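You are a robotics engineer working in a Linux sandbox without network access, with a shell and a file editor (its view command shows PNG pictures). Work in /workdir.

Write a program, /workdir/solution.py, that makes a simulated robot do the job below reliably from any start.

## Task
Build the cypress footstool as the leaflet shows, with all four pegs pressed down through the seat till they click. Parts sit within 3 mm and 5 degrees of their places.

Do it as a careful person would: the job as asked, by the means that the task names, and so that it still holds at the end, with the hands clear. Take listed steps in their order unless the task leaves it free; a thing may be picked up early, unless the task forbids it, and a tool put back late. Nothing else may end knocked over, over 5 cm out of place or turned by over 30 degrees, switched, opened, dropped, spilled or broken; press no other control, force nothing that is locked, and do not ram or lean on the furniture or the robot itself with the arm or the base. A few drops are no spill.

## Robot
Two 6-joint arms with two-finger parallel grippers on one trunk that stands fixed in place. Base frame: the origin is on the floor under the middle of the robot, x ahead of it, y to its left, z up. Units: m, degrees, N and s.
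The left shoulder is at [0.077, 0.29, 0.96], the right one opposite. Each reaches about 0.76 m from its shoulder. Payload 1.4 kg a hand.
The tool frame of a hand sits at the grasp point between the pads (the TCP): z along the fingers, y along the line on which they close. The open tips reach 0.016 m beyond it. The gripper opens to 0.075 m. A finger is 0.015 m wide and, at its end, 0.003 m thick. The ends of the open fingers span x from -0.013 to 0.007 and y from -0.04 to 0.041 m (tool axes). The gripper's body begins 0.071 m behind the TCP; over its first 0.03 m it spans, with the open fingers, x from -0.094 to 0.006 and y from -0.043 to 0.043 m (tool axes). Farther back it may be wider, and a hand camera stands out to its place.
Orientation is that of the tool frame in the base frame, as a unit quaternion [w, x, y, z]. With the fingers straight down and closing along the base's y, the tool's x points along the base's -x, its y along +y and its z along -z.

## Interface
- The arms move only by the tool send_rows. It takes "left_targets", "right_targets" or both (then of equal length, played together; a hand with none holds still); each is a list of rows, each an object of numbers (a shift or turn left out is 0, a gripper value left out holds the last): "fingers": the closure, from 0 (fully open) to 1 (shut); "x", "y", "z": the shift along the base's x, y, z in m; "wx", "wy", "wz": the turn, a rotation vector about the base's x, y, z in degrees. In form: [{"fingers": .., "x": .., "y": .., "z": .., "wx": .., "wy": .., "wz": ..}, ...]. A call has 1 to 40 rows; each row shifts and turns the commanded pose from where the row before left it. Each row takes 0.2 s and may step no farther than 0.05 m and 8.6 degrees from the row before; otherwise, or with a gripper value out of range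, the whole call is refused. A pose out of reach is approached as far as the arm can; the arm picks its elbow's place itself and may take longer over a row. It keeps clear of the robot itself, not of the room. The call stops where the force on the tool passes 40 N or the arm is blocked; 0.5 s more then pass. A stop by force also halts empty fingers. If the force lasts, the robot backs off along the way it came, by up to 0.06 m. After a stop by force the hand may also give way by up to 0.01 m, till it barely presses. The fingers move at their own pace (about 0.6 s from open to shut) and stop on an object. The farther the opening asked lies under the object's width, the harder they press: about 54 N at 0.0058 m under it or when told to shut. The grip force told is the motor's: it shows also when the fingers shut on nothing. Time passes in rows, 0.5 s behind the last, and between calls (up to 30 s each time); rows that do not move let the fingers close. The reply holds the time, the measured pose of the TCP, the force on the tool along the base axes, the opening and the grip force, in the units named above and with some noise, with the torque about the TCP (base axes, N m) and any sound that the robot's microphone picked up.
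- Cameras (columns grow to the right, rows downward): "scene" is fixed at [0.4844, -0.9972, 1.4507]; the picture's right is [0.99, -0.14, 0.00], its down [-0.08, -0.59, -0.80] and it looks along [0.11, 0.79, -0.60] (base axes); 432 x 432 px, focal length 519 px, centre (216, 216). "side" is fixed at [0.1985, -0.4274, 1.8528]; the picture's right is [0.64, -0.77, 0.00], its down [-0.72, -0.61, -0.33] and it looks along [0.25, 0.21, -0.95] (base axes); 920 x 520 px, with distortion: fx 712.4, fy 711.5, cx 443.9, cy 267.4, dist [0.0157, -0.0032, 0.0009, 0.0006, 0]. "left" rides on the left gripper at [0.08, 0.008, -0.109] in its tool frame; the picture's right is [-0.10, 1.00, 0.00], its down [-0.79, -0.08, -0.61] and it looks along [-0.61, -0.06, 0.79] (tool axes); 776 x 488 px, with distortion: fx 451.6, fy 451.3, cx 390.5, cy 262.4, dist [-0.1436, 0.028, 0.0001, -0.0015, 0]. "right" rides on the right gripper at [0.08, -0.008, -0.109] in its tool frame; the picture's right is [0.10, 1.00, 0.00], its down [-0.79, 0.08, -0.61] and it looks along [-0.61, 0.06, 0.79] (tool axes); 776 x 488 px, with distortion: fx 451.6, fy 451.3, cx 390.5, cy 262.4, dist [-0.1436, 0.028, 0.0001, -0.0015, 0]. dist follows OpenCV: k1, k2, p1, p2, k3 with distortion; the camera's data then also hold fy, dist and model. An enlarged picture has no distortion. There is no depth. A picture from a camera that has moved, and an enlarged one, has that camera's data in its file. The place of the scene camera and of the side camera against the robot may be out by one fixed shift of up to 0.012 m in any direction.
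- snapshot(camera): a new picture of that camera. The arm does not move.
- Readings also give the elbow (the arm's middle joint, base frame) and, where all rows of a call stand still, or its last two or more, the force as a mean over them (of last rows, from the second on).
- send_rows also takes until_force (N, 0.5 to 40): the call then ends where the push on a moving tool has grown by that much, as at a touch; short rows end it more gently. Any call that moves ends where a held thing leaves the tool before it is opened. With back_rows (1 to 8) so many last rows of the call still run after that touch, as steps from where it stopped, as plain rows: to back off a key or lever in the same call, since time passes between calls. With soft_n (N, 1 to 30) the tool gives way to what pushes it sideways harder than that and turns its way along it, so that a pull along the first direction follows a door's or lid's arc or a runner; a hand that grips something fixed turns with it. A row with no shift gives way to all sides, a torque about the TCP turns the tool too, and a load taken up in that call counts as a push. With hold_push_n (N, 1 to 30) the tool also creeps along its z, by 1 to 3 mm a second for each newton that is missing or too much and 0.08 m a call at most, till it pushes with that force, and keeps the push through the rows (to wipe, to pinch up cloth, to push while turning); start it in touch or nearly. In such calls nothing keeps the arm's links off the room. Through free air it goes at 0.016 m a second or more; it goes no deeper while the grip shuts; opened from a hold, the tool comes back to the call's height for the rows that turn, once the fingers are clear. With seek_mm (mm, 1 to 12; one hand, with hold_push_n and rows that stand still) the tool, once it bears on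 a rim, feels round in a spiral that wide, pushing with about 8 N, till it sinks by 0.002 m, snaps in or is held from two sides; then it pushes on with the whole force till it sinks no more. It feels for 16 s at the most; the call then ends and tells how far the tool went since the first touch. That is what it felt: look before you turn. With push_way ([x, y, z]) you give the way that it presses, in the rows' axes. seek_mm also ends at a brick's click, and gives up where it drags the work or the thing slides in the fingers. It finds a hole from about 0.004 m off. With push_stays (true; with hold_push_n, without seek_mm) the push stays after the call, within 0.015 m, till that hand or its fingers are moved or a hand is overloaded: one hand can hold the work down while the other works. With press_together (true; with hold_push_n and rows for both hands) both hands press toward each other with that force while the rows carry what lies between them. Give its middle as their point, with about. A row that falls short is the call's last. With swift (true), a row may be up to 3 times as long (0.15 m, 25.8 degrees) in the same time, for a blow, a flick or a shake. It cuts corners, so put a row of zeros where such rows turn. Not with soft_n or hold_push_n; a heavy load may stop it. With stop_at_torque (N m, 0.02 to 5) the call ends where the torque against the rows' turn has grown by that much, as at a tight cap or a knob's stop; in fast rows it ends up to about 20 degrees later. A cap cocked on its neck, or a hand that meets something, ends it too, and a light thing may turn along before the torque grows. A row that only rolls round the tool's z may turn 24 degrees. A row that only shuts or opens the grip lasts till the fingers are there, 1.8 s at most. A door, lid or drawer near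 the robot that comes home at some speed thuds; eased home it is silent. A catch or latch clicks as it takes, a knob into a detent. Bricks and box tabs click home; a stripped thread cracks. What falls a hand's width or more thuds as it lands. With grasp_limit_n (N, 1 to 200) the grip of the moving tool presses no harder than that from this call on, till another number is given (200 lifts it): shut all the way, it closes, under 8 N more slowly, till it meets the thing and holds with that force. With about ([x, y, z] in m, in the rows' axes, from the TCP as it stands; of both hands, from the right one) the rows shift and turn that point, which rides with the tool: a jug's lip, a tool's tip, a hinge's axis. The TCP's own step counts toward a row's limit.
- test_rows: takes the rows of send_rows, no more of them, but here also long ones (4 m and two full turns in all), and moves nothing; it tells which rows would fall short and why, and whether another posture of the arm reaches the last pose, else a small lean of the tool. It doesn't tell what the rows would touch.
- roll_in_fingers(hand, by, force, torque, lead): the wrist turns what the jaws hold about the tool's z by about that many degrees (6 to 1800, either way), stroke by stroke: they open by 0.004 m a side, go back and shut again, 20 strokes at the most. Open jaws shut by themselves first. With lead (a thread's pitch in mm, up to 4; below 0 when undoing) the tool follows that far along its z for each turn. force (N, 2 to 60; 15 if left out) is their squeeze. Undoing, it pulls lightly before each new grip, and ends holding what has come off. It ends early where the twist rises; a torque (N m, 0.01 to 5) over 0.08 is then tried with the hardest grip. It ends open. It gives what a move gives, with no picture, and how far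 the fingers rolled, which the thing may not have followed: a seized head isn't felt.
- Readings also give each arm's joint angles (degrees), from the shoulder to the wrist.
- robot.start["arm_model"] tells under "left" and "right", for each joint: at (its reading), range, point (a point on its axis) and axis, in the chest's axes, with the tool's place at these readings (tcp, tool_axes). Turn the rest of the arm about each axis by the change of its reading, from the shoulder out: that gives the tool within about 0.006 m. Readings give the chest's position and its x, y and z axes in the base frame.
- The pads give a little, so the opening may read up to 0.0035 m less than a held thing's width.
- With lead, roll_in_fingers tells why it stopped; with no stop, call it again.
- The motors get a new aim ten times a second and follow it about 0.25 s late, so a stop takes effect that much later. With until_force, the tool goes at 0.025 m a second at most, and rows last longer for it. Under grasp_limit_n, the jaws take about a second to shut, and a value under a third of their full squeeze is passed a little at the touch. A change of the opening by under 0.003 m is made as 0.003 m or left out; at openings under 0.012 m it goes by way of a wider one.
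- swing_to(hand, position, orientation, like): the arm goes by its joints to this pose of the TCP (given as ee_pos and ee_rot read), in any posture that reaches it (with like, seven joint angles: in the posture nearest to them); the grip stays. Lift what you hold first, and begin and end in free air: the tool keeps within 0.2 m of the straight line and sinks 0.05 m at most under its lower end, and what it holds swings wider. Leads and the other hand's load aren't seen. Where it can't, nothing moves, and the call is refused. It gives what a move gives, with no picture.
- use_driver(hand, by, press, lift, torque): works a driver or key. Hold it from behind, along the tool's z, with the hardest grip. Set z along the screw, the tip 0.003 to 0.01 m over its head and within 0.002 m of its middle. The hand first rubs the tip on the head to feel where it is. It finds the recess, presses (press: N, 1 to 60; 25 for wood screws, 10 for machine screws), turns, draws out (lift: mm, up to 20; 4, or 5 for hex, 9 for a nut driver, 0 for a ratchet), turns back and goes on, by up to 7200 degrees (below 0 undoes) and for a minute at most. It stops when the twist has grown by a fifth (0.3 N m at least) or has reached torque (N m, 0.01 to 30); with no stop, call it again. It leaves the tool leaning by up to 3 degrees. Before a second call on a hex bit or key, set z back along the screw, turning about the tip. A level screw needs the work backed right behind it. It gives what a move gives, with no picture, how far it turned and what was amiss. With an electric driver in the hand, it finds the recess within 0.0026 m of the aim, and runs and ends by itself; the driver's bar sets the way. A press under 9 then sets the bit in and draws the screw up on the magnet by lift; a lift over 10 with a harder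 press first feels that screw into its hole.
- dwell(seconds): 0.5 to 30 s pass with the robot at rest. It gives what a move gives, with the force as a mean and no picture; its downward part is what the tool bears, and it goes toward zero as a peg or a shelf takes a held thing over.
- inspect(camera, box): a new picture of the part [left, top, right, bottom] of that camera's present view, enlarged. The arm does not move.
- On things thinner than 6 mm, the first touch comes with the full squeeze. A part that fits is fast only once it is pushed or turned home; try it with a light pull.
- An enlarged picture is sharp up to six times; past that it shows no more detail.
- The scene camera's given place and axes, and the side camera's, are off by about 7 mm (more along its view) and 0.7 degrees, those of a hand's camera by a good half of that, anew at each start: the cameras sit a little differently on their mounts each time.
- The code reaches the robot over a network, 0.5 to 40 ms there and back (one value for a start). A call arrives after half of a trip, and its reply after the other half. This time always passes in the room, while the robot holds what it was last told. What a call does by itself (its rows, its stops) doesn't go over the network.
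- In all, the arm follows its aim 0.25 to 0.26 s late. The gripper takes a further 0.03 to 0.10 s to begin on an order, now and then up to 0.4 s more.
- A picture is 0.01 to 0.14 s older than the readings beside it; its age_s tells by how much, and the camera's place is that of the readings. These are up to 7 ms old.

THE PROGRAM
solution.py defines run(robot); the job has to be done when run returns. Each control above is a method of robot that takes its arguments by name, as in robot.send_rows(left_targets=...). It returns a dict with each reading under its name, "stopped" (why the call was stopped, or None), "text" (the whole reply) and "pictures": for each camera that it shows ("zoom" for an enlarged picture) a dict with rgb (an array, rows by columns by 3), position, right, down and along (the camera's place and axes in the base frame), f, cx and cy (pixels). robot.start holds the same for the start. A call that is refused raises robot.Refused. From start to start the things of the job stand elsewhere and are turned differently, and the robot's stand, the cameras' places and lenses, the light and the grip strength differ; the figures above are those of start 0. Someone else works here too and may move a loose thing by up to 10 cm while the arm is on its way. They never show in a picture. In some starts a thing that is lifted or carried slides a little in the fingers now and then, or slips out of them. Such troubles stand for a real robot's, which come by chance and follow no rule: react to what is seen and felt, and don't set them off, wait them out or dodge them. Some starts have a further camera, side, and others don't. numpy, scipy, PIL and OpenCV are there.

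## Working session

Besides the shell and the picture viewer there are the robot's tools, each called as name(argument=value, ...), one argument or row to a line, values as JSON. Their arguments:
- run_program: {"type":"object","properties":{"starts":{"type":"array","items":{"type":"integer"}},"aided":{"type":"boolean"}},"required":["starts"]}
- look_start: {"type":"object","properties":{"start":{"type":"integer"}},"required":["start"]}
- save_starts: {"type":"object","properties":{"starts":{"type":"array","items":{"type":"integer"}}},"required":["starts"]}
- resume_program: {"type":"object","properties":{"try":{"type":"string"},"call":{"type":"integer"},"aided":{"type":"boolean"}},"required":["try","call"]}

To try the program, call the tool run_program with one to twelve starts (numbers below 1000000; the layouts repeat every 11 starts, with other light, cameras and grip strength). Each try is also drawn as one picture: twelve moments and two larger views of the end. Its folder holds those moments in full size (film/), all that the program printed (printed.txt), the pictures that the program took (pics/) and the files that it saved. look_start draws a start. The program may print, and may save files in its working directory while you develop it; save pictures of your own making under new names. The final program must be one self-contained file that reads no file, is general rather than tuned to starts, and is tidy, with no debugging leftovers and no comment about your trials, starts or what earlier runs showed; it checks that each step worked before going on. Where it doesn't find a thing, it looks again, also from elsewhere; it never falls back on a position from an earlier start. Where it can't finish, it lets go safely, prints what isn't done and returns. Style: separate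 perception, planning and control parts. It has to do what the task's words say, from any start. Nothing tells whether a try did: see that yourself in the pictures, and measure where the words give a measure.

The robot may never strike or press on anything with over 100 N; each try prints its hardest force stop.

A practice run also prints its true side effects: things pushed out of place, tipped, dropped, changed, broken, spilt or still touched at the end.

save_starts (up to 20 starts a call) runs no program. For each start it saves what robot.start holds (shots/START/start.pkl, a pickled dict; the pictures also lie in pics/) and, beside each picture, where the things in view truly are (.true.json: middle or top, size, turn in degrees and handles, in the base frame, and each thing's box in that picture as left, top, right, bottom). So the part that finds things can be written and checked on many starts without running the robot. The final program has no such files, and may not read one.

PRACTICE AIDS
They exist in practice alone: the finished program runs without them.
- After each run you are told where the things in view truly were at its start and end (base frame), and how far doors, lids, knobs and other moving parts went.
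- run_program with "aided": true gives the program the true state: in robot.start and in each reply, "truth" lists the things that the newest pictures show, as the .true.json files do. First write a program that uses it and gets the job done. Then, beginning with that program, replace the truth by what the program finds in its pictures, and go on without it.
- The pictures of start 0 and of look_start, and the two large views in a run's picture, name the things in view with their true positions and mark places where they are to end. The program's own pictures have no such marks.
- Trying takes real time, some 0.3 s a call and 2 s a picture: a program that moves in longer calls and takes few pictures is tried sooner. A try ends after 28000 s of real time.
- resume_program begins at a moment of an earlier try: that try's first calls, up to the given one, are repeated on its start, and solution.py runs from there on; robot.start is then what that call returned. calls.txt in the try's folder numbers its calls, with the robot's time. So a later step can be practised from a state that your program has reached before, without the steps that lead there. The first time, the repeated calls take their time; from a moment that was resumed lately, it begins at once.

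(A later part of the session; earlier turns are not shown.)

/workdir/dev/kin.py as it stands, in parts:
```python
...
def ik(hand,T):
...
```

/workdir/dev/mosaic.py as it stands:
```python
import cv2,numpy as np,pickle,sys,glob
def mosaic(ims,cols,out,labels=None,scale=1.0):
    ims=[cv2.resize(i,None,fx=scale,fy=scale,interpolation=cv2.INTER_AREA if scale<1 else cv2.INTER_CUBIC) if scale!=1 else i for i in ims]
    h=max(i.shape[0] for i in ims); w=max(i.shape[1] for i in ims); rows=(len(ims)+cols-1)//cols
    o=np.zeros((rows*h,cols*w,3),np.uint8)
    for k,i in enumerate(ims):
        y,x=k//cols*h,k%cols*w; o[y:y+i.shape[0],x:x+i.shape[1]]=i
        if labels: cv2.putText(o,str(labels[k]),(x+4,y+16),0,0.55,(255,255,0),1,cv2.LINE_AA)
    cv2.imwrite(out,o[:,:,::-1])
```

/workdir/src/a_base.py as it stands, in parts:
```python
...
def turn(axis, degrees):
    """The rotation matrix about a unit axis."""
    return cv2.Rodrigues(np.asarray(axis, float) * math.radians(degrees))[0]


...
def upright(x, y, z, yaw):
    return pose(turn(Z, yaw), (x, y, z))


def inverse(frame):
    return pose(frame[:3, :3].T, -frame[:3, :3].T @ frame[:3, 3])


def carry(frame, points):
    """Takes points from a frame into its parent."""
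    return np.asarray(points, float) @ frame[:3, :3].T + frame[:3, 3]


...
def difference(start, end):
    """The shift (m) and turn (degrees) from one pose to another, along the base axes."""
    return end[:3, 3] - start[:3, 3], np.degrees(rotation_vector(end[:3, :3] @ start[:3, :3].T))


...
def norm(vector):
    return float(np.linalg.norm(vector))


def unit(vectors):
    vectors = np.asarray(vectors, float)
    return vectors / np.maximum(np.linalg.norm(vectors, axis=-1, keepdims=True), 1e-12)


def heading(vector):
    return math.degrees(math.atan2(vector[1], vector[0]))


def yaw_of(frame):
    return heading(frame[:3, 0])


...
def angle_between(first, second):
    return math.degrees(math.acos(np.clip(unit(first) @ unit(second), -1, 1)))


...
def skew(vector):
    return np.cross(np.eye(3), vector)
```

View /workdir/view/m1.png

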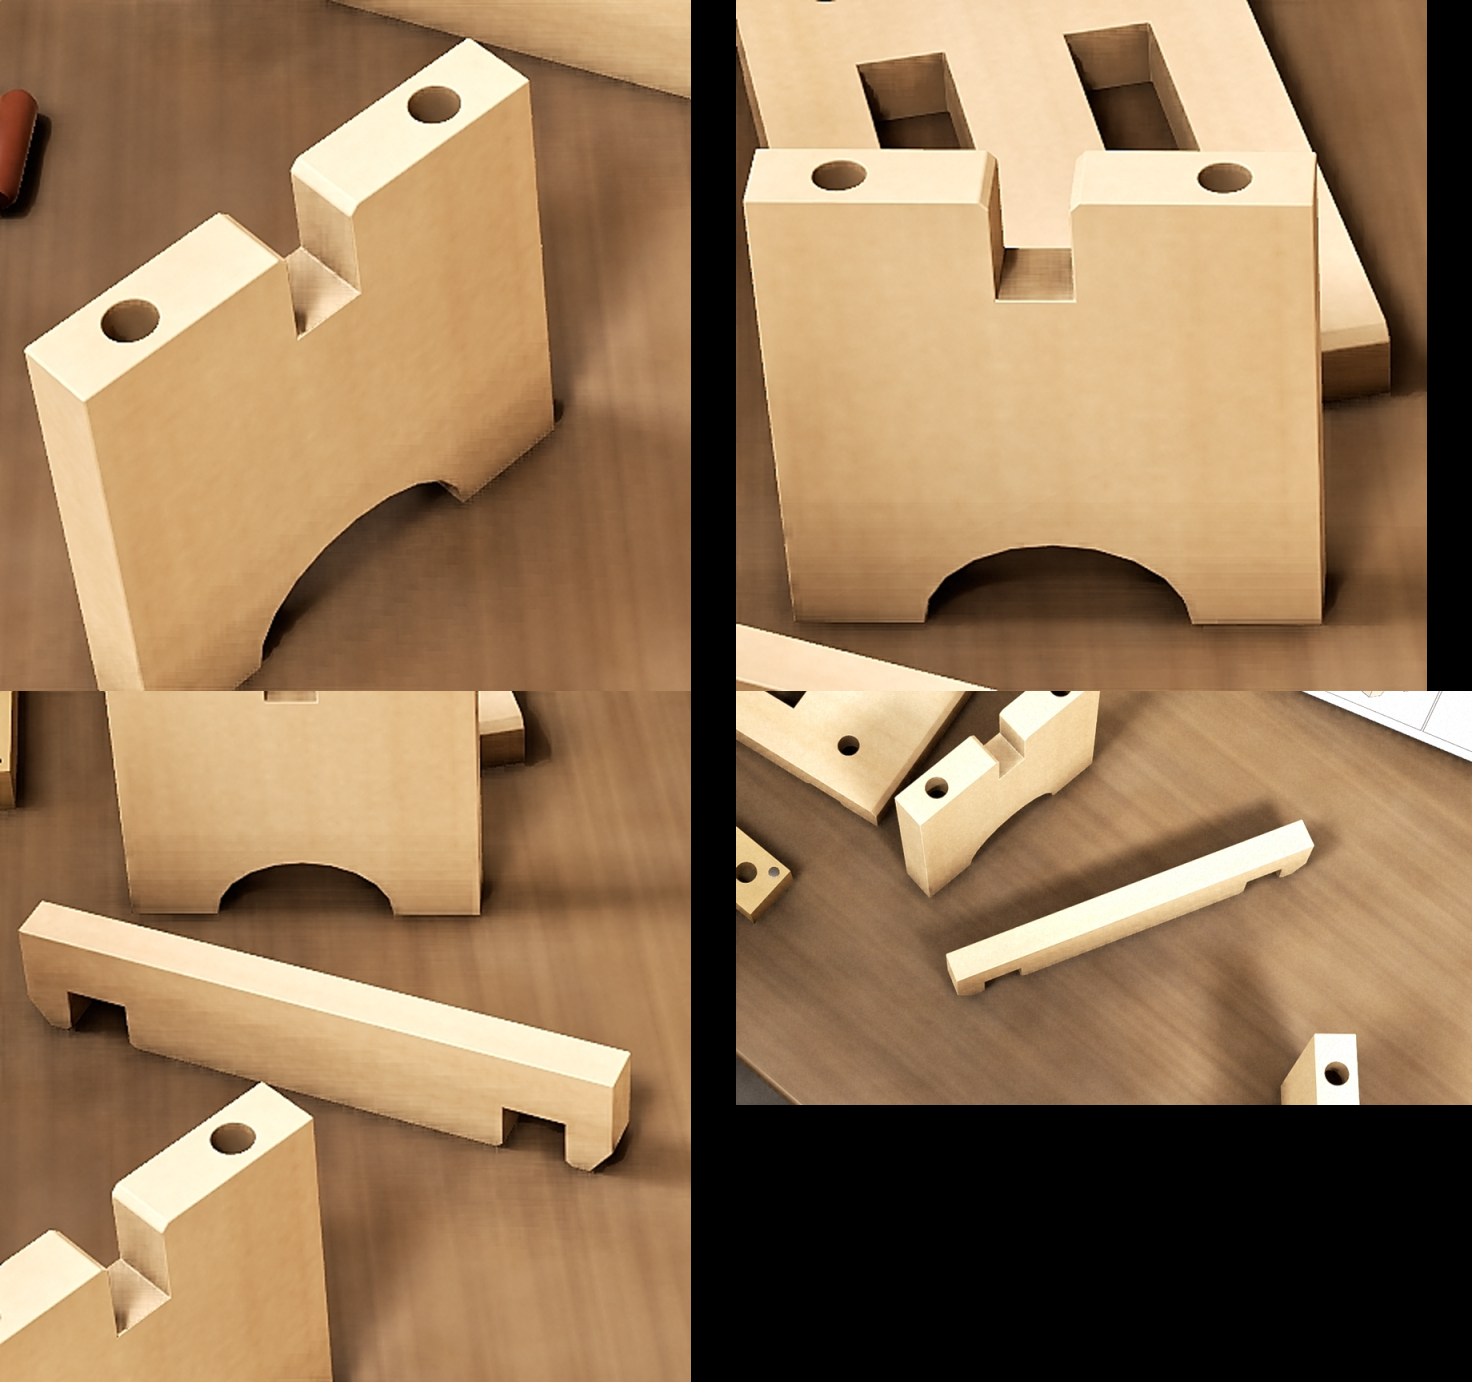

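```bash
cd /workdir; cat > src/b_parts.py <<'EOF'
# ======================================================================================
# The kit. A part's origin is the middle of its underside (a peg's: its middle), z is up,
# and x runs along the finished stool.
# ======================================================================================

TABLE = 0.74

LEG_THICK, LEG_WIDE, LEG_HIGH = 0.022, 0.135, 0.132
LEG_NOTCH, LEG_NOTCH_DEEP, LEG_BEVEL = 0.019, 0.030, 0.0025
ARCH_WIDE, ARCH_HIGH = 0.068, 0.025
RAIL_LONG, RAIL_THICK, RAIL_HIGH = 0.228, 0.018, 0.045
RAIL_NOTCH, RAIL_NOTCH_DEEP, RAIL_BEVEL, RAIL_CLIP = 0.0235, 0.018, 0.002, 0.008
SEAT_LONG, SEAT_WIDE, SEAT_THICK, SEAT_BEVEL = 0.25, 0.15, 0.022, 0.003
GROOVE_WIDE, GROOVE_DEEP, GROOVE_BEVEL = 0.024, 0.004, 0.002
SLOT_LONG, SLOT_INNER, SLOT_OUTER = 0.08, 0.015, 0.039
LEG_SPAN, HOLE_SPAN, LEG_HOLE, SEAT_HOLE = 0.172, 0.092, 0.013, 0.013
BLOCK_LONG, BLOCK_WIDE, BLOCK_HIGH, BLOCK_PITCH, BLOCK_HOLE = 0.17, 0.036, 0.02, 0.042, 0.014
PEG_LONG, PEG_THICK, PEG_BEVEL = 0.04, 0.012, 0.002

SAMPLE_STEP = 0.004
NO_SLIVER = 0.05


class Shape:
    """Points along a part's sharp edges, with the two faces that meet there, and boxes for its bulk."""

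    def __init__(self, boxes, edges):
        self.boxes = np.array(boxes, float)
        columns = [np.concatenate(column) for column in zip(*edges)]
        self.points, self.tangents, self.normals, self.across = columns
        self.low, self.high = self.boxes[:, 0].min(0), self.boxes[:, 1].max(0)
        self.middle = (self.low + self.high) / 2
        self.radius = norm(self.high - self.low) / 2


def straight_edge(start, end, normals, across):
    """Samples of one edge; across holds, for each face, the way over it to its far side."""
    start, end = np.array(start, float), np.array(end, float)
    margin = 0.001 * unit(end - start)
    count = max(1, round(norm(end - start) / SAMPLE_STEP))
    shares = ((np.arange(count) + 0.5) / count)[:, None]
    points = start + margin + shares * (end - start - 2 * margin)
    return points, np.tile(unit(end - start), (count, 1)), np.tile(normals, (count, 1, 1)), np.tile(across, (count, 1, 1))


def prism_edges(half_outline, sideways, depth):
    """The edges of a board whose outline (sideways, z) is mirrored from its right half, listed upward."""
    outline = list(half_outline) + [(-u, z) for u, z in reversed(half_outline) if u > 0]
    corners = [u * sideways + z * Z for u, z in outline]
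    front = np.cross(sideways, Z)
    edges = []
    for before, corner, after in zip(corners[-1:] + corners, corners, corners[1:] + corners[:1]):
        out, out_before = unit(np.cross(after - corner, front)), unit(np.cross(corner - before, front))
        if norm(after - corner) > 0.005:
            for side in (front, -front):
                offset = side * depth / 2
                edges.append(straight_edge(corner + offset, after + offset, [out, side], [-side * depth, -out * 0.02]))
        if np.cross(out_before, out) @ front > 0.5:
            offset = front * depth / 2
            edges.append(straight_edge(corner - offset, corner + offset, [out_before, out], [before - corner, after - corner]))
    return edges


def hole_edge(x, y, z, width, count=14):
    angles = np.arange(count) * 2 * np.pi / count
    out = np.stack([np.cos(angles), np.sin(angles), np.zeros(count)], 1)
    up = np.tile(Z, (count, 1))
    return [x, y, z] + out * width / 2, np.cross(up, out), np.stack([up, -out], 1), np.stack([out, -up], 1) * NO_SLIVER


def make_leg():
    side, notch, floor, arch = LEG_WIDE / 2, LEG_NOTCH / 2, LEG_HIGH - LEG_NOTCH_DEEP, ARCH_WIDE / 2
    outline = [(arch * math.sin(a), ARCH_HIGH * math.cos(a)) for a in np.linspace(0, np.pi / 2, 6)]
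    outline += [(side, 0), (side, LEG_HIGH), (notch + LEG_BEVEL, LEG_HIGH), (notch, LEG_HIGH - LEG_BEVEL), (notch, floor)]
    edges = prism_edges(outline, Y, LEG_THICK) + [hole_edge(0, s * HOLE_SPAN / 2, LEG_HIGH, LEG_HOLE) for s in (-1, 1)]
    x = LEG_THICK / 2
    boxes = [[(-x, -side, 0), (x, -notch, LEG_HIGH)], [(-x, notch, 0), (x, side, LEG_HIGH)], [(-x, -side, 0), (x, side, floor)]]
    return Shape(boxes, edges)


def make_rail():
    end, inner, outer = RAIL_LONG / 2, (LEG_SPAN - RAIL_NOTCH) / 2, (LEG_SPAN + RAIL_NOTCH) / 2
    outline = [(inner - RAIL_BEVEL, 0), (inner, RAIL_BEVEL), (inner, RAIL_NOTCH_DEEP), (outer, RAIL_NOTCH_DEEP),
               (outer, RAIL_BEVEL), (outer + RAIL_BEVEL, 0), (end - RAIL_CLIP, 0), (end, RAIL_CLIP), (end, RAIL_HIGH)]
    y = RAIL_THICK / 2
    spans = [(-end, end, RAIL_NOTCH_DEEP), (-inner, inner, 0), (-end, -outer, 0), (outer, end, 0)]
    return Shape([[(a, -y, z), (b, y, RAIL_HIGH)] for a, b, z in spans], prism_edges(outline, X, RAIL_THICK))


def seat_holes():
    return [np.array([a * LEG_SPAN / 2, b * HOLE_SPAN / 2, SEAT_THICK]) for a in (-1, 1) for b in (-1, 1)]


def make_seat():
    end, inner, outer = SEAT_LONG / 2, (LEG_SPAN - GROOVE_WIDE) / 2, (LEG_SPAN + GROOVE_WIDE) / 2
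    outline = [(inner - GROOVE_BEVEL, 0), (inner, GROOVE_BEVEL), (inner, GROOVE_DEEP), (outer, GROOVE_DEEP),
               (outer, GROOVE_BEVEL), (outer + GROOVE_BEVEL, 0), (end, 0), (end, SEAT_THICK - SEAT_BEVEL),
               (end - SEAT_BEVEL, SEAT_THICK)]
    edges = prism_edges(outline, X, SEAT_WIDE) + [hole_edge(*hole, SEAT_HOLE) for hole in seat_holes()]
    for side in (-1, 1):
        near, far = sorted((side * SLOT_INNER, side * SLOT_OUTER))
        x = SLOT_LONG / 2
        corners = np.array([(-x, near, SEAT_THICK), (x, near, SEAT_THICK), (x, far, SEAT_THICK), (-x, far, SEAT_THICK)])
        for corner, after in zip(corners, np.roll(corners, -1, 0)):
            out = unit(np.cross(after - corner, Z))
            edges.append(straight_edge(corner, after, [Z, -out], [out * NO_SLIVER, -Z * NO_SLIVER]))
    x, y = SLOT_LONG / 2, SEAT_WIDE / 2
    spans = [(-end, -y, -x, y), (x, -y, end, y), (-end, -y, end, -SLOT_OUTER), (-end, SLOT_OUTER, end, y),
             (-end, -SLOT_INNER, end, SLOT_INNER)]
    return Shape([[(a, b, 0), (c, d, SEAT_THICK)] for a, b, c, d in spans], edges)


def make_block():
    x, y = BLOCK_LONG / 2, BLOCK_WIDE / 2
    edges = prism_edges([(x, 0), (x, BLOCK_HIGH)], X, BLOCK_WIDE)
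    edges += [hole_edge((k - 1.5) * BLOCK_PITCH, 0, BLOCK_HIGH, BLOCK_HOLE) for k in range(4)]
    return Shape([[(-x, -y, 0), (x, y, BLOCK_HIGH)]], edges)


EOF
cat > dev/fit0.py <<'EOF'
class Frame:
    def __init__(self, where): self.pose = where

class Body(Frame):
    def __init__(self, name, shape, where):
        super().__init__(where); self.name, self.shape = name, shape

def camera_pose(picture):
    axes = np.array([picture["right"], picture["down"], picture["along"]], float).T
    return pose(Rotation.from_matrix(axes).as_matrix(), picture["position"])

class View:
    def __init__(self, picture, frame, mount=np.eye(4)):
        self.frame, self.mount = frame, mount
        rgb = np.ascontiguousarray(picture["rgb"])
        self.f = float(picture["f"])
        self.centre = np.array([picture["cx"], picture["cy"]], float) - 0.5
        valid = np.ones(rgb.shape[:2], np.uint8)
        if picture.get("dist") is not None:
            lens = np.array([[self.f, 0, self.centre[0]], [0, picture["fy"], self.centre[1]], [0, 0, 1]])
            pad = np.array(rgb.shape[1::-1]) // 10 if picture["dist"][0] < -0.05 else np.zeros(2, int)
            self.centre = self.centre + pad
            ideal = np.array([[self.f, 0, self.centre[0]], [0, self.f, self.centre[1]], [0, 0, 1]])
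            size = (int(rgb.shape[1] + 2 * pad[0]), int(rgb.shape[0] + 2 * pad[1]))
            maps = cv2.initUndistortRectifyMap(lens, np.array(picture["dist"], float), None, ideal, size, cv2.CV_32FC1)
            rgb = cv2.remap(rgb, *maps, cv2.INTER_CUBIC, borderMode=cv2.BORDER_REPLICATE)
            valid = cv2.remap(valid, *maps, cv2.INTER_NEAREST)
        self.rgb = rgb
        self.grey = rgb.astype(np.float32).mean(2)
        self.usable = cv2.erode(valid, np.ones((7, 7), np.uint8), borderValue=0) > 0
        self.spread = 0.0
    @property
    def pose(self): return self.frame.pose @ self.mount
    def project(self, points):
        local = carry(inverse(self.pose), points)
        return local[..., :2] / np.maximum(local[..., 2:], 1e-3) * self.f + self.centre, local[..., 2]
    def shows(self, pixels):
        u, v = np.rint(pixels).astype(int).T
        high, wide = self.usable.shape
        return (u >= 0) & (v >= 0) & (u < wide) & (v < high) & self.usable[v.clip(0, high - 1), u.clip(0, wide - 1)]
EOF
echo ok
```

```text
ok
```

```bash
cd /workdir; rm dev/fit0.py; cat > src/d_fit.py <<'EOF'
# ======================================================================================
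# Perception, first part: laying the parts' edges over pictures.
# ======================================================================================


class Frame:
    """Something whose pose a fit may change."""

    def __init__(self, where):
        self.pose = where


class Body(Frame):
    def __init__(self, name, shape, where):
        super().__init__(where)
        self.name, self.shape = name, shape

    @property
    def middle(self):
        return carry(self.pose, self.shape.middle)


@dataclass
class Tie:
    """What is known beforehand: a frame's pose in a parent (None: the base), and how firmly."""

    child: Frame
    parent: Frame
    expected: np.ndarray
    stiffness: np.ndarray


def tie(child, metres, degrees, parent=None, expected=None):
    """Ties a frame where it is, or where it is expected, with spreads along its own axes."""
    if expected is None:
        expected = child.pose if parent is None else inverse(parent.pose) @ child.pose
    spread = np.r_[np.broadcast_to(metres, 3), np.radians(np.broadcast_to(degrees, 3))]
    return Tie(child, parent, expected.copy(), np.diag(1 / spread))


def camera_pose(picture):
    axes = np.array([picture["right"], picture["down"], picture["along"]], float).T
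    return pose(Rotation.from_matrix(axes).as_matrix(), picture["position"])


class View:
    """A picture without distortion, from a camera that is mounted on a frame."""

    def __init__(self, picture, frame, mount=None):
        self.frame, self.mount = frame, np.eye(4) if mount is None else mount
        self.f = float(picture["f"])
        self.centre = np.array([picture["cx"], picture["cy"]], float) - 0.5
        rgb = np.ascontiguousarray(picture["rgb"])
        valid = np.ones(rgb.shape[:2], np.uint8)
        if picture.get("dist") is not None:
            rgb, valid = self._undistort(picture, rgb, valid)
        self.rgb = rgb
        self.grey = rgb.astype(np.float32).mean(2)
        self.usable = cv2.erode(valid, np.ones((7, 7), np.uint8), borderValue=0)
        self.glare = 0.0
        self._edge_maps = None

    def _undistort(self, picture, rgb, valid):
        size, dist = np.array(rgb.shape[1::-1]), np.array(picture["dist"], float)
        lens = np.array([[self.f, 0, self.centre[0]], [0, picture["fy"], self.centre[1]], [0, 0, 1]])
        border = size // 10 if dist[0] < -0.05 else 0 * size
        self.centre = self.centre + border
        ideal = np.array([[self.f, 0, self.centre[0]], [0, self.f, self.centre[1]], [0, 0, 1]])
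        maps = cv2.initUndistortRectifyMap(lens, dist, None, ideal, (size + 2 * border).tolist(), cv2.CV_32FC1)
        return cv2.remap(rgb, *maps, cv2.INTER_CUBIC, borderMode=cv2.BORDER_REPLICATE), cv2.remap(valid, *maps, cv2.INTER_NEAREST)

    @property
    def pose(self):
        return self.frame.pose @ self.mount

    def project(self, points):
        """Pixels and depths of points in the base frame."""
        local = carry(inverse(self.pose), points)
        return local[..., :2] / np.maximum(local[..., 2:], 1e-3) * self.f + self.centre, local[..., 2]

    def rays(self, pixels):
        flat = (np.asarray(pixels, float) - self.centre) / self.f
        return unit(np.concatenate([flat, np.ones_like(flat[..., :1])], -1)) @ self.pose[:3, :3].T

    def on_level(self, pixels, height):
        """Where the rays of these pixels meet a level plane."""
        rays, eye = self.rays(pixels), self.pose[:3, 3]
        return eye + rays * (height - eye[2]) / np.minimum(rays[..., 2:], -1e-3)

    def shows(self, pixels):
        u, v = np.rint(pixels).clip(-1, 1e4).astype(int).T
        high, wide = self.usable.shape
        return (u >= 0) & (v >= 0) & (u < wide) & (v < high) & (self.usable[v.clip(0, high - 1), u.clip(0, wide - 1)] > 0)

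    def cover(self, corners, margin):
        """Rules out the pixels behind a convex lump, widened by margin (m)."""
        local = carry(inverse(self.pose), corners)
        front, back = local[local[:, 2] >= 0.01], local[local[:, 2] < 0.01]
        if len(front) == 0:
            return
        cuts = [a + (b - a) * (a[2] - 0.01) / (a[2] - b[2]) for a in front for b in back]
        local = np.vstack([front] + cuts)
        ring = np.array([(math.cos(a), math.sin(a), 0) for a in np.arange(8) * np.pi / 4]) * margin
        local = (local[:, None] + ring).reshape(-1, 3)
        pixels = (local[:, :2] / local[:, 2:] * self.f + self.centre).clip(-2e4, 2e4)
        cv2.fillConvexPoly(self.usable, cv2.convexHull(np.rint(pixels).astype(np.int32)), 0)

    def edge_maps(self):
        """For 16 directions, how clearly the picture gets brighter that way nearby, at a third of its size."""
        if self._edge_maps is None:
            level = np.log(cv2.GaussianBlur(self.grey, (0, 0), 1.2) + 25)
            du, dv = cv2.Sobel(level, cv2.CV_32F, 1, 0) / 8, cv2.Sobel(level, cv2.CV_32F, 0, 1) / 8
            size = np.hypot(du, dv) + 1e-6
            strength = np.clip((size - 0.01) / 0.04, 0, 1) * self.usable
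            maps = []
            for angle in np.arange(16) * np.pi / 8:
                agreement = np.clip(((du * math.cos(angle) + dv * math.sin(angle)) / size - 0.85) / 0.1, 0, 1)
                spread = cv2.GaussianBlur(cv2.dilate(strength * agreement, np.ones((3, 3))), (0, 0), 1.5)
                maps.append(spread[1::3, 1::3])
            self._edge_maps = np.array(maps)
        return self._edge_maps


@dataclass
class Sighting:
    """The edge samples of one body that one view should show, and where the picture has them."""

    view: View
    body: Body
    points: np.ndarray
    pixels: np.ndarray
    normals: np.ndarray
    bright_side: np.ndarray
    weights: np.ndarray
    found: np.ndarray = None
    rising: np.ndarray = None

    def errors(self):
        pixels, _ = self.view.project(carry(self.body.pose, self.points))
        return ((self.found - pixels) * self.normals).sum(1) + self.view.glare * self.rising


def box_crossings(body, eye, points, margin=0.0):
    """Where the lines from the eye (0) through the points (1) enter and leave the body's boxes."""
    back = inverse(body.pose)
    eye, points = carry(back, eye), carry(back, points)
    ways = points - eye
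    ways = np.where(np.abs(ways) < 1e-9, 1e-9, ways)[:, None]
    first = (body.shape.boxes[:, 0] - margin - eye) / ways
    second = (body.shape.boxes[:, 1] + margin - eye) / ways
    return np.minimum(first, second).max(2), np.maximum(first, second).min(2)


def sight(view, body, others=()):
    """Predicts which of a body's edge samples the view shows; bright_side tells on which side a top face is."""
    shape, rotation, eye = body.shape, body.pose[:3, :3], view.pose[:3, 3]
    points = carry(body.pose, shape.points)
    pixels, depths = view.project(points)
    index = np.flatnonzero((depths > 0.02) & view.shows(pixels))
    points, pixels = points[index], pixels[index]
    faces = shape.normals[index] @ rotation.T
    along = view.project(points + shape.tangents[index] @ rotation.T * 0.001)[0] - pixels
    normals = unit(along[:, ::-1] * [-1, 1])
    across = view.project(points[:, None] + shape.across[index] @ rotation.T * 0.1)[0] - pixels[:, None]
    widths = (across * normals[:, None]).sum(2) * 10
    shown = ((faces * (eye - points)[:, None]).sum(2) > 0) & (np.abs(widths) > 0.7)
    keep = shown.any(1) & ~(shown & (np.abs(widths) < 3)).any(1)
    bright_side = (np.sign(widths) * (shown & (faces[..., 2] > 0.8))).sum(1)
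    lengths = np.linalg.norm(points - eye, axis=1)[:, None]
    enter, leave = box_crossings(body, eye, points)
    keep &= ((np.minimum(leave, 1) - enter) * lengths).max(1, initial=0) < 0.004
    for other in others:
        if other is not body:
            enter, leave = box_crossings(other, eye, points, 0.001)
            crossed = (enter < leave) & (leave > 0)
            keep &= ~(crossed & (enter < 1)).any(1)
            bright_side[crossed.any(1) & ~shown.all(1)] = 0
    weights = np.minimum(1, np.linalg.norm(along, axis=1) * SAMPLE_STEP * 1000 / 6)
    return Sighting(view, body, shape.points[index][keep], pixels[keep], normals[keep], bright_side[keep], weights[keep])


def sample(image, pixels):
    """Reads an image at a table of pixel places."""
    pixels = pixels.astype(np.float32)
    return cv2.remap(image, pixels[..., 0], pixels[..., 1], cv2.INTER_LINEAR, borderMode=cv2.BORDER_REPLICATE)


def find_edges(sighting, reach):
    """Looks up to reach pixels to both sides of each sample for the picture's edge."""
    step = max(0.5, reach / 12)
    half = int(reach / step) + 4
    offsets = np.arange(-half, half + 1) * step
    normals = sighting.normals
    line = sighting.pixels[:, None] + offsets[:, None] * normals[:, None]
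    sideways = (normals[:, ::-1] * [1, -1])[:, None]
    profile = sum(sample(sighting.view.grey, line + k * sideways) for k in (-1.2, 0, 1.2)) / 3
    taps = [0.25, 0.45, 0.3] if step < 0.8 else [0.7, 0.3, 0.0]
    size = profile.shape[1]
    pairs = [(profile[:, 3 + k:size - 3 + k], profile[:, 3 - k:size - 3 - k]) for k in (1, 2, 3)]
    slope = sum(tap * (ahead - behind) for tap, (ahead, behind) in zip(taps, pairs))
    side = sighting.bright_side[:, None]
    height = np.where(side == 0, np.abs(slope), side * slope)
    contrast = height[:, 1:-1] / (profile[:, 4:-4] + 40)
    peak = (height[:, 1:-1] >= height[:, :-2]) & (height[:, 1:-1] > height[:, 2:]) & (contrast > 0.035)
    score = np.where(peak, np.minimum(contrast, 0.3) * np.exp(-(offsets[4:-4] / reach) ** 2), 0)
    rows, best = np.arange(len(score)), score.argmax(1)
    left, middle, right = (height[rows, best + k] for k in range(3))
    fine = np.clip(0.5 * (left - right) / np.minimum(left - 2 * middle + right, -1e-6), -0.5, 0.5)
    sighting.found = sighting.pixels + (offsets[4 + best] + fine * step)[:, None] * normals
    sighting.rising = np.sign(slope[rows, best + 1]) * ((score[rows, best] > 0) & sighting.view.shows(sighting.found))
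    return sighting


@dataclass
class Fit:
    """Adjusts the tied frames until the bodies' edges lie on those of the views."""

    views: list
    bodies: list
    ties: list
    others: list = ()
    sightings: list = field(default_factory=list)

    def __post_init__(self):
        self.frames = list(dict.fromkeys(t.child for t in self.ties))
        self.slots = {frame: slice(6 * k, 6 * k + 6) for k, frame in enumerate(self.frames)}
        self.size = 6 * len(self.frames) + len(self.views)
        self.covariance = np.eye(self.size)

    def predict(self, views=None, bodies=None):
        solid = list(dict.fromkeys([*self.bodies, *self.others]))
        sightings = [sight(view, body, solid) for view in views or self.views for body in bodies or self.bodies]
        return [s for s in sightings if len(s.points)]

    def refine(self, reaches=(6, 3, 2.5)):
        for reach in reaches:
            self.sightings = [find_edges(s, reach) for s in self.predict()]
            for scale in (reach / 2, reach / 4, reach / 5):
                self._step(self.sightings, scale)
        return self

    def search(self, view, bodies, reach=50, tries=4):
        """Refines from the likeliest shifts of these bodies' outline in the view, and keeps the best outcome."""
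        start, outcomes = self.state(), []
        sightings = self.predict([view], bodies)
        for warp in likely_warps(view, sightings, reach, tries):
            self.restore(start)
            for s in sightings:
                s.found, s.rising = warp(s.pixels), np.ones(len(s.points))
            for _ in range(3):
                self._step(sightings, 15.0)
            self.refine((10, 5, 3))
            outcomes.append((self.merit(), self.state()))
            if self.support(bodies, [view])[0] > 0.85:
                break
        self.restore(max(outcomes, key=lambda outcome: outcome[0])[1] if outcomes else start)
        return self.refine((3, 2.5))

    def state(self):
        return [frame.pose.copy() for frame in self.frames], [view.glare for view in self.views]

    def restore(self, state):
        for frame, where in zip(self.frames, state[0]):
            frame.pose = where.copy()
        for view, glare in zip(self.views, state[1]):
            view.glare = glare

    def support(self, bodies=None, views=None):
        """The share of the expected edge samples that lie on an edge of the picture, and their number."""
        hits = total = 0.0
        for s in self.sightings:
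            if s.body in (bodies or self.bodies) and s.view in (views or self.views):
                hits += s.weights[(s.rising != 0) & (np.abs(s.errors()) < 0.9)].sum()
                total += s.weights.sum()
        return hits / max(total, 1e-9), hits

    def merit(self):
        share, hits = self.support()
        return hits * share - 0.5 * sum(norm(self._tie_terms(t)[0]) ** 2 for t in self.ties)

    def doubt(self, body, other, point):
        """How unsure the place (m) of a point, and the turn (degrees), of one frame against another are."""
        change = np.zeros((6, self.size))
        for frame, sign in ((body, 1), (other, -1)):
            if frame in self.slots:
                change[:, self.slots[frame]] += sign * lever(point - frame.pose[:3, 3])
        spread = np.sqrt(np.diag(change @ self.covariance @ change.T))
        return spread[:3], np.degrees(spread[3:])

    def _tie_terms(self, bond):
        wanted = bond.expected if bond.parent is None else bond.parent.pose @ bond.expected
        step, spin = difference(wanted, bond.child.pose)
        weigh = bond.stiffness @ np.kron(np.eye(2), wanted[:3, :3].T)
        slopes = np.zeros((6, self.size))
        slopes[:, self.slots[bond.child]] = weigh
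        if bond.parent in self.slots:
            slopes[:, self.slots[bond.parent]] = -weigh @ lever(wanted[:3, 3] - bond.parent.pose[:3, 3])
        return -weigh @ np.r_[step, np.radians(spin)], slopes

    def _edge_terms(self, s, scale):
        view, eye = s.view, s.view.pose
        points = carry(s.body.pose, s.points)
        local = carry(inverse(eye), points)
        depth = np.maximum(local[:, 2:], 0.01)
        way = np.c_[s.normals, -(s.normals * local[:, :2] / depth).sum(1)] @ eye[:3, :3].T * view.f / depth
        slopes = np.zeros((len(points), self.size))
        for frame, sign in ((s.body, 1), (view.frame, -1)):
            if frame in self.slots:
                slopes[:, self.slots[frame]] += sign * np.c_[way, np.cross(points - frame.pose[:3, 3], way)]
        slopes[:, 6 * len(self.frames) + self.views.index(view)] = -s.rising
        errors = s.errors()
        trust = np.sqrt(s.weights * np.abs(s.rising)) / (1 + (errors / (1.5 * scale)) ** 2) / max(scale, 0.7)
        return errors * trust, slopes * trust[:, None]

    def _step(self, sightings, scale):
        terms = [self._tie_terms(t) for t in self.ties] + [self._edge_terms(s, scale) for s in sightings]
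        glares = np.eye(self.size)[6 * len(self.frames):] / 0.12
        terms.append((np.array([-view.glare / 0.12 for view in self.views]), glares))
        errors, slopes = np.concatenate([t[0] for t in terms]), np.vstack([t[1] for t in terms])
        self.covariance = np.linalg.inv(slopes.T @ slopes)
        change = self.covariance @ (slopes.T @ errors)
        for frame, slot in self.slots.items():
            step, spin = change[slot][:3], change[slot][3:]
            frame.pose = pose(cv2.Rodrigues(spin)[0] @ frame.pose[:3, :3], frame.pose[:3, 3] + step)
        for view, more in zip(self.views, change[6 * len(self.frames):]):
            view.glare += more


def lever(arm):
    """How a frame's small shift and turn move and turn a point at this arm from its origin."""
    return np.block([[np.eye(3), -skew(arm)], [np.zeros((3, 3)), np.eye(3)]])


def likely_warps(view, sightings, reach, count):
    """The shifts, turns and scalings of the predicted outline that meet the most edges in the picture."""
    if not sightings:
        return []
    pixels, normals, sides = (np.concatenate([getattr(s, name) for s in sightings]) for name in ("pixels", "normals", "bright_side"))
    chosen = np.unique(np.linspace(0, len(pixels) - 1, 160).astype(int))
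    pixels, normals, sides = pixels[chosen], normals[chosen], sides[chosen]
    span, centre = int(reach / 3) + 1, pixels.mean(0)
    maps = np.pad(view.edge_maps(), ((0, 0), (span, span), (span, span)), constant_values=0.2)
    windows = np.lib.stride_tricks.sliding_window_view(maps, (2 * span + 1, 2 * span + 1), axis=(1, 2))
    nearness = np.add.outer(*[np.linspace(-1, 1, 2 * span + 1) ** 2] * 2)
    share = min(1.0, reach / 40)
    found = []
    for degrees in np.array([0, -2.5, 2.5, -5, 5]) * share:
        for scale in 1 + np.array([0, -0.04, 0.04]) * share:
            matrix = scale * turn(Z, degrees)[:2, :2]
            u, v = np.rint(((pixels - centre) @ matrix.T + centre - 1) / 3).astype(int).T
            u, v = u.clip(0, windows.shape[2] - 1), v.clip(0, windows.shape[1] - 1)
            way = np.rint((np.arctan2(normals[:, 1], normals[:, 0]) + math.radians(degrees)) * 8 / np.pi).astype(int)
            ahead, behind = windows[way % 16, v, u], windows[(way + 8) % 16, v, u]
            score = np.maximum(ahead * (sides >= 0)[:, None, None], behind * (sides <= 0)[:, None, None]).mean(0)
            score = (score - 0.03 * nearness).astype(np.float32)
            for dv, du in np.argwhere((score == cv2.dilate(score, np.ones((5, 5)))) & (score > 0.6 * score.max())):
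                found.append((score[dv, du], matrix, 3.0 * (np.array([du, dv]) - span)))
    best = []
    for _, matrix, offset in sorted(found, key=lambda entry: -entry[0]):
        if len(best) < count and all(norm(offset - other) > 7 for _, other in best):
            best.append((matrix, offset))
    return [lambda p, matrix=matrix, offset=offset: (p - centre) @ matrix.T + centre + offset for matrix, offset in best]


EOF
cat > dev/lib.py <<'EOF'
import sys,glob,pickle,json,time,os
sys.path.insert(0,'/workdir/dev')
for _f in sorted(glob.glob('/workdir/src/[a-y]_*.py')):
    exec(compile(open(_f).read(),_f,'exec'),globals())
from mosaic import mosaic
np.set_printoptions(precision=4,suppress=True,linewidth=170)
def overlay(fit,view,scale=1):
    im=view.rgb.copy(); im[view.usable==0]=(im[view.usable==0]*0.6+np.array([0,0,50])).astype(np.uint8)
    if scale!=1: im=cv2.resize(im,None,fx=scale,fy=scale,interpolation=cv2.INTER_CUBIC)
    for s in fit.sightings:
        if s.view is view:
            px=view.project(carry(s.body.pose,s.points))[0]; e=s.errors()
            for p,r,ee in zip(px,s.rising,e):
                col=(0,0,255) if r==0 else (0,200,0) if abs(ee)<0.9 else (255,0,0)
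                cv2.circle(im,tuple(np.rint(((p+.5)*scale-.5)*16).astype(int).tolist()),24,col,-1,cv2.LINE_AA,4)
    return im
def T_read(r,h): return pose(Rotation.from_quat(r[h+'_ee_rot'],scalar_first=True).as_matrix(),r[h+'_ee_pos'])
def fmt(T):
    t=angle_between(T[:3,2],Z); return '(%.4f %.4f %.4f yaw %.1f tilt %.1f)'%(*T[:3,3],yaw_of(T),t)
EOF
cat > dev/meas.py <<'EOF'
from lib import *
import kin
D=pickle.load(open('runs/004_start0/data.pkl','rb'))
S=pickle.load(open('shots/0/start.pkl','rb'))
LEG,RAIL,SEAT,BLOCK=make_leg(),make_rail(),make_seat(),make_block()
B=[Body('leg',LEG,upright(0.507,-0.158,TABLE,-99)),Body('leg',LEG,upright(0.439,-0.446,TABLE,-51)),Body('rail',RAIL,upright(0.505,-0.261,TABLE,-29)),Body('seat',SEAT,upright(0.512,0.029,TABLE,97))]
cams={c:Frame(camera_pose(S['pictures'][c])) for c in ['side','scene']}
ties=[tie(b,(0.001,0.001,1e-5),(0.001,0.001,0.5)) for b in B]
views=[];ims=[]
for c in cams:
    v=View(S['pictures'][c],cams[c]); t=tie(cams[c],0.012,1)
    t0=time.time(); f=Fit([v],B,[t]).search(v,B,20); print(c,f.support(),difference(t.expected,cams[c].pose),time.time()-t0); ties.append(t)
    if c=='side':
        P=v.on_level([[287,213],[276,229],[354,291],[368,276]],TABLE+0.02); print(P); blk=Body('block',BLOCK,upright(*P.mean(0)[:2],TABLE,heading(P[2]+P[3]-P[0]-P[1])))
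B.append(blk); ties.append(tie(blk,(0.01,0.01,1e-5),(0.001,0.001,5)))
for p in D:
    if p['tag']=='fix': views.append(View(p,cams[p['cam']]))
    elif p['cam'] in('left','right') and not p['zoom']:
        h=p['cam']; T=T_read(p['read'],h); fr=Frame(T.copy()); v=View(p,fr,inverse(T)@camera_pose(p))
        g=v.rgb.astype(float); dark=((g.max(2)-g.min(2))<22)&(g.max(2)<150)
        n,l,st,_=cv2.connectedComponentsWithStats(cv2.morphologyEx(dark.astype(np.uint8),cv2.MORPH_OPEN,np.ones((3,3))))
        v.usable[cv2.dilate((np.isin(l,[i for i in range(1,n) if st[i,4]>4000])).astype(np.uint8),np.ones((11,11)))>0]=0
        t=tie(fr,0.012,4); t0=time.time()
        f=Fit([v],B[:4],[t],B).search(v,B[:4],50)
        q=np.delete(p['read'][h+'_joint angles'],2); q2=kin.ik(h,fr.pose)
        d=difference(T,fr.pose)
        print(p['tag'],'%.2f %3.0f'%f.support(),np.round(d[0]*1000,1),np.round(d[1],1),'dq',np.round(q2-q,1) if q2 is not None else None,q,'%.2f %.1fs'%(v.glare,time.time()-t0))
        ims.append(overlay(f,v))
        if f.support()[0]>0.4: views.append(v); ties.append(t)
mosaic(ims,4,'view/m1.png',scale=0.5)
pickle.dump((views,B,ties),open('dev/meas.pkl','wb'))
EOF
python3 dev/meas.py
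```

```text
side (np.float64(0.7848881149285921), np.float64(227.98541367902317)) (array([ 0.0079,  0.0068, -0.0016]), array([0.4872, 0.5264, 0.0811])) 0.5824034214019775
[[ 0.3892  0.0911  0.76  ]
 [ 0.3568  0.0851  0.76  ]
 [ 0.3604 -0.0864  0.76  ]
 [ 0.3936 -0.0867  0.76  ]]
scene (np.float64(0.9108372557739584), np.float64(244.59364135740913)) (array([0.0054, 0.0039, 0.0027]), array([-0.3029, -0.1108, -0.2737])) 0.253770112991333
open 0.82 273 [ 2.6  0.  -0.1] [-0.1  0.3 -2.2] dq [-0.3  2.2 -3.   2.5  0.   2.4] [  6.7  22.6  87.2  69.6 126.6  -0.8] 0.07 0.6s
shut 0.81 301 [2.3 0.5 0.2] [-0.3  0.3 -2.2] dq [-0.2  2.2 -2.9  2.5  0.3  2.5] [  6.8  22.6  87.2  69.5 126.8  -0.9] 0.06 0.5s
r0 0.74 205 [ 0.5  0.  -0. ] [-0.2  1.  -2.1] dq [ 0.1  1.4 -2.   1.5  0.5  2.2] [-14.5  30.6  77.   72.4  90.3 -54. ] 0.02 0.6s
r1 0.74 238 [ 0.8  0.7 -0.2] [-0.1  1.  -2. ] dq [ 0.1  1.5 -2.1  1.7  0.4  2.1] [-14.6  31.3  82.6  66.   89.8 -53.5] 0.03 0.6s
r2 0.76 182 [ 1.6 -0.3 -1.6] [-0.2  0.6 -2.1] dq [-0.2  2.1 -3.1  1.9 -0.1  1.9] [-11.6  48.4  61.8  79.5 101.4 -49.6] 0.04 0.6s
r3 0.74 391 [ 0.7  0.4 -0.4] [-0.2  1.4 -2.3] dq [ 0.1  1.6 -2.   1.8  0.5  2.2] [-9.2 27.3 84.5 68.5 90.2 -9.2] 0.12 0.7s
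r4 0.75 429 [ 0.8  1.4 -0.9] [-0.1  1.5 -2. ] dq [ 0.2  1.7 -2.4  2.2  0.5  2.2] [ 0.4 29.4 80.3 60.1 89.9  0.4] 0.03 0.7s
r5 0.81 315 [-0.7  2.1 -0.9] [-1.6  0.9 -2.9] dq [ 0.7  1.5 -1.8  1.4  1.4  3.6] [  4.9  35.4  71.5  73.   90.  -54.9] 0.06 0.7s
r6 0.64 324 [ 2.2 -2.2 -3.5] [-0.4  1.2 -2.1] dq [-0.3  1.8 -2.3  2.   0.4  1.8] [17.8 35.1 75.9 55.7 96.7 26. ] -0.11 0.7s
r7 0.77 269 [ 0.5 -1.4 -3.7] [-1.6  0.2 -2.9] dq [ 0.2  1.3 -1.   0.3  1.4  3.1] [ 20.4  33.7  74.8  71.5  90.  -69.4] -0.03 0.5s
l0 0.69 387 [ 5.7  1.  -3.7] [ 2.3 -1.  -0.6] dq [ 0.4  2.6 -4.1  1.9  2.5 -0.2] [33.6 53.2 40.9 85.6 90.  13.8] -0.24 0.6s
l1 0.57 239 [ 2.9 -0.9 -1.7] [ 3.3 -0.4 -0.6] dq [ 1.   3.6 -6.6  4.3  3.   0.4] [29.6 61.1 49.1 70.2 89.9 29.4] -0.05 0.4s
l2 0.59 216 [-2.3  7.7  2.4] [ 2.2  0.2 -0. ] dq [ 0.  -0.6  0.1  1.8  1.3 -0.7] [ 40.5  35.1 105.6  15.8 109.   36.5] -0.00 0.4s
l3 0.58 205 [ 4.8 -1.6 -0.9] [ 2.6 -1.1 -0.9] dq [ 0.8  3.8 -6.7  3.4  2.7 -0. ] [ 36.7  57.3  37.7  84.9  90.1 -46.1] 0.02 0.5s
l4 0.74 223 [3.4 2.7 2.5] [ 2.7  0.4 -1. ] dq [ 0.6  1.3 -2.6  2.3  2.4 -0.4] [16.3 32.7 92.9 54.5 89.7  0.2] -0.03 0.4s
l5 0.64 163 [ 4.3  5.1 -0.1] [ 2.1 -0.1  0.3] dq [-0.   0.7 -1.4  1.4  1.8 -0.8] [ 19.6  20.6 138.2  -8.9  92.    3.1] -0.05 0.4s
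```

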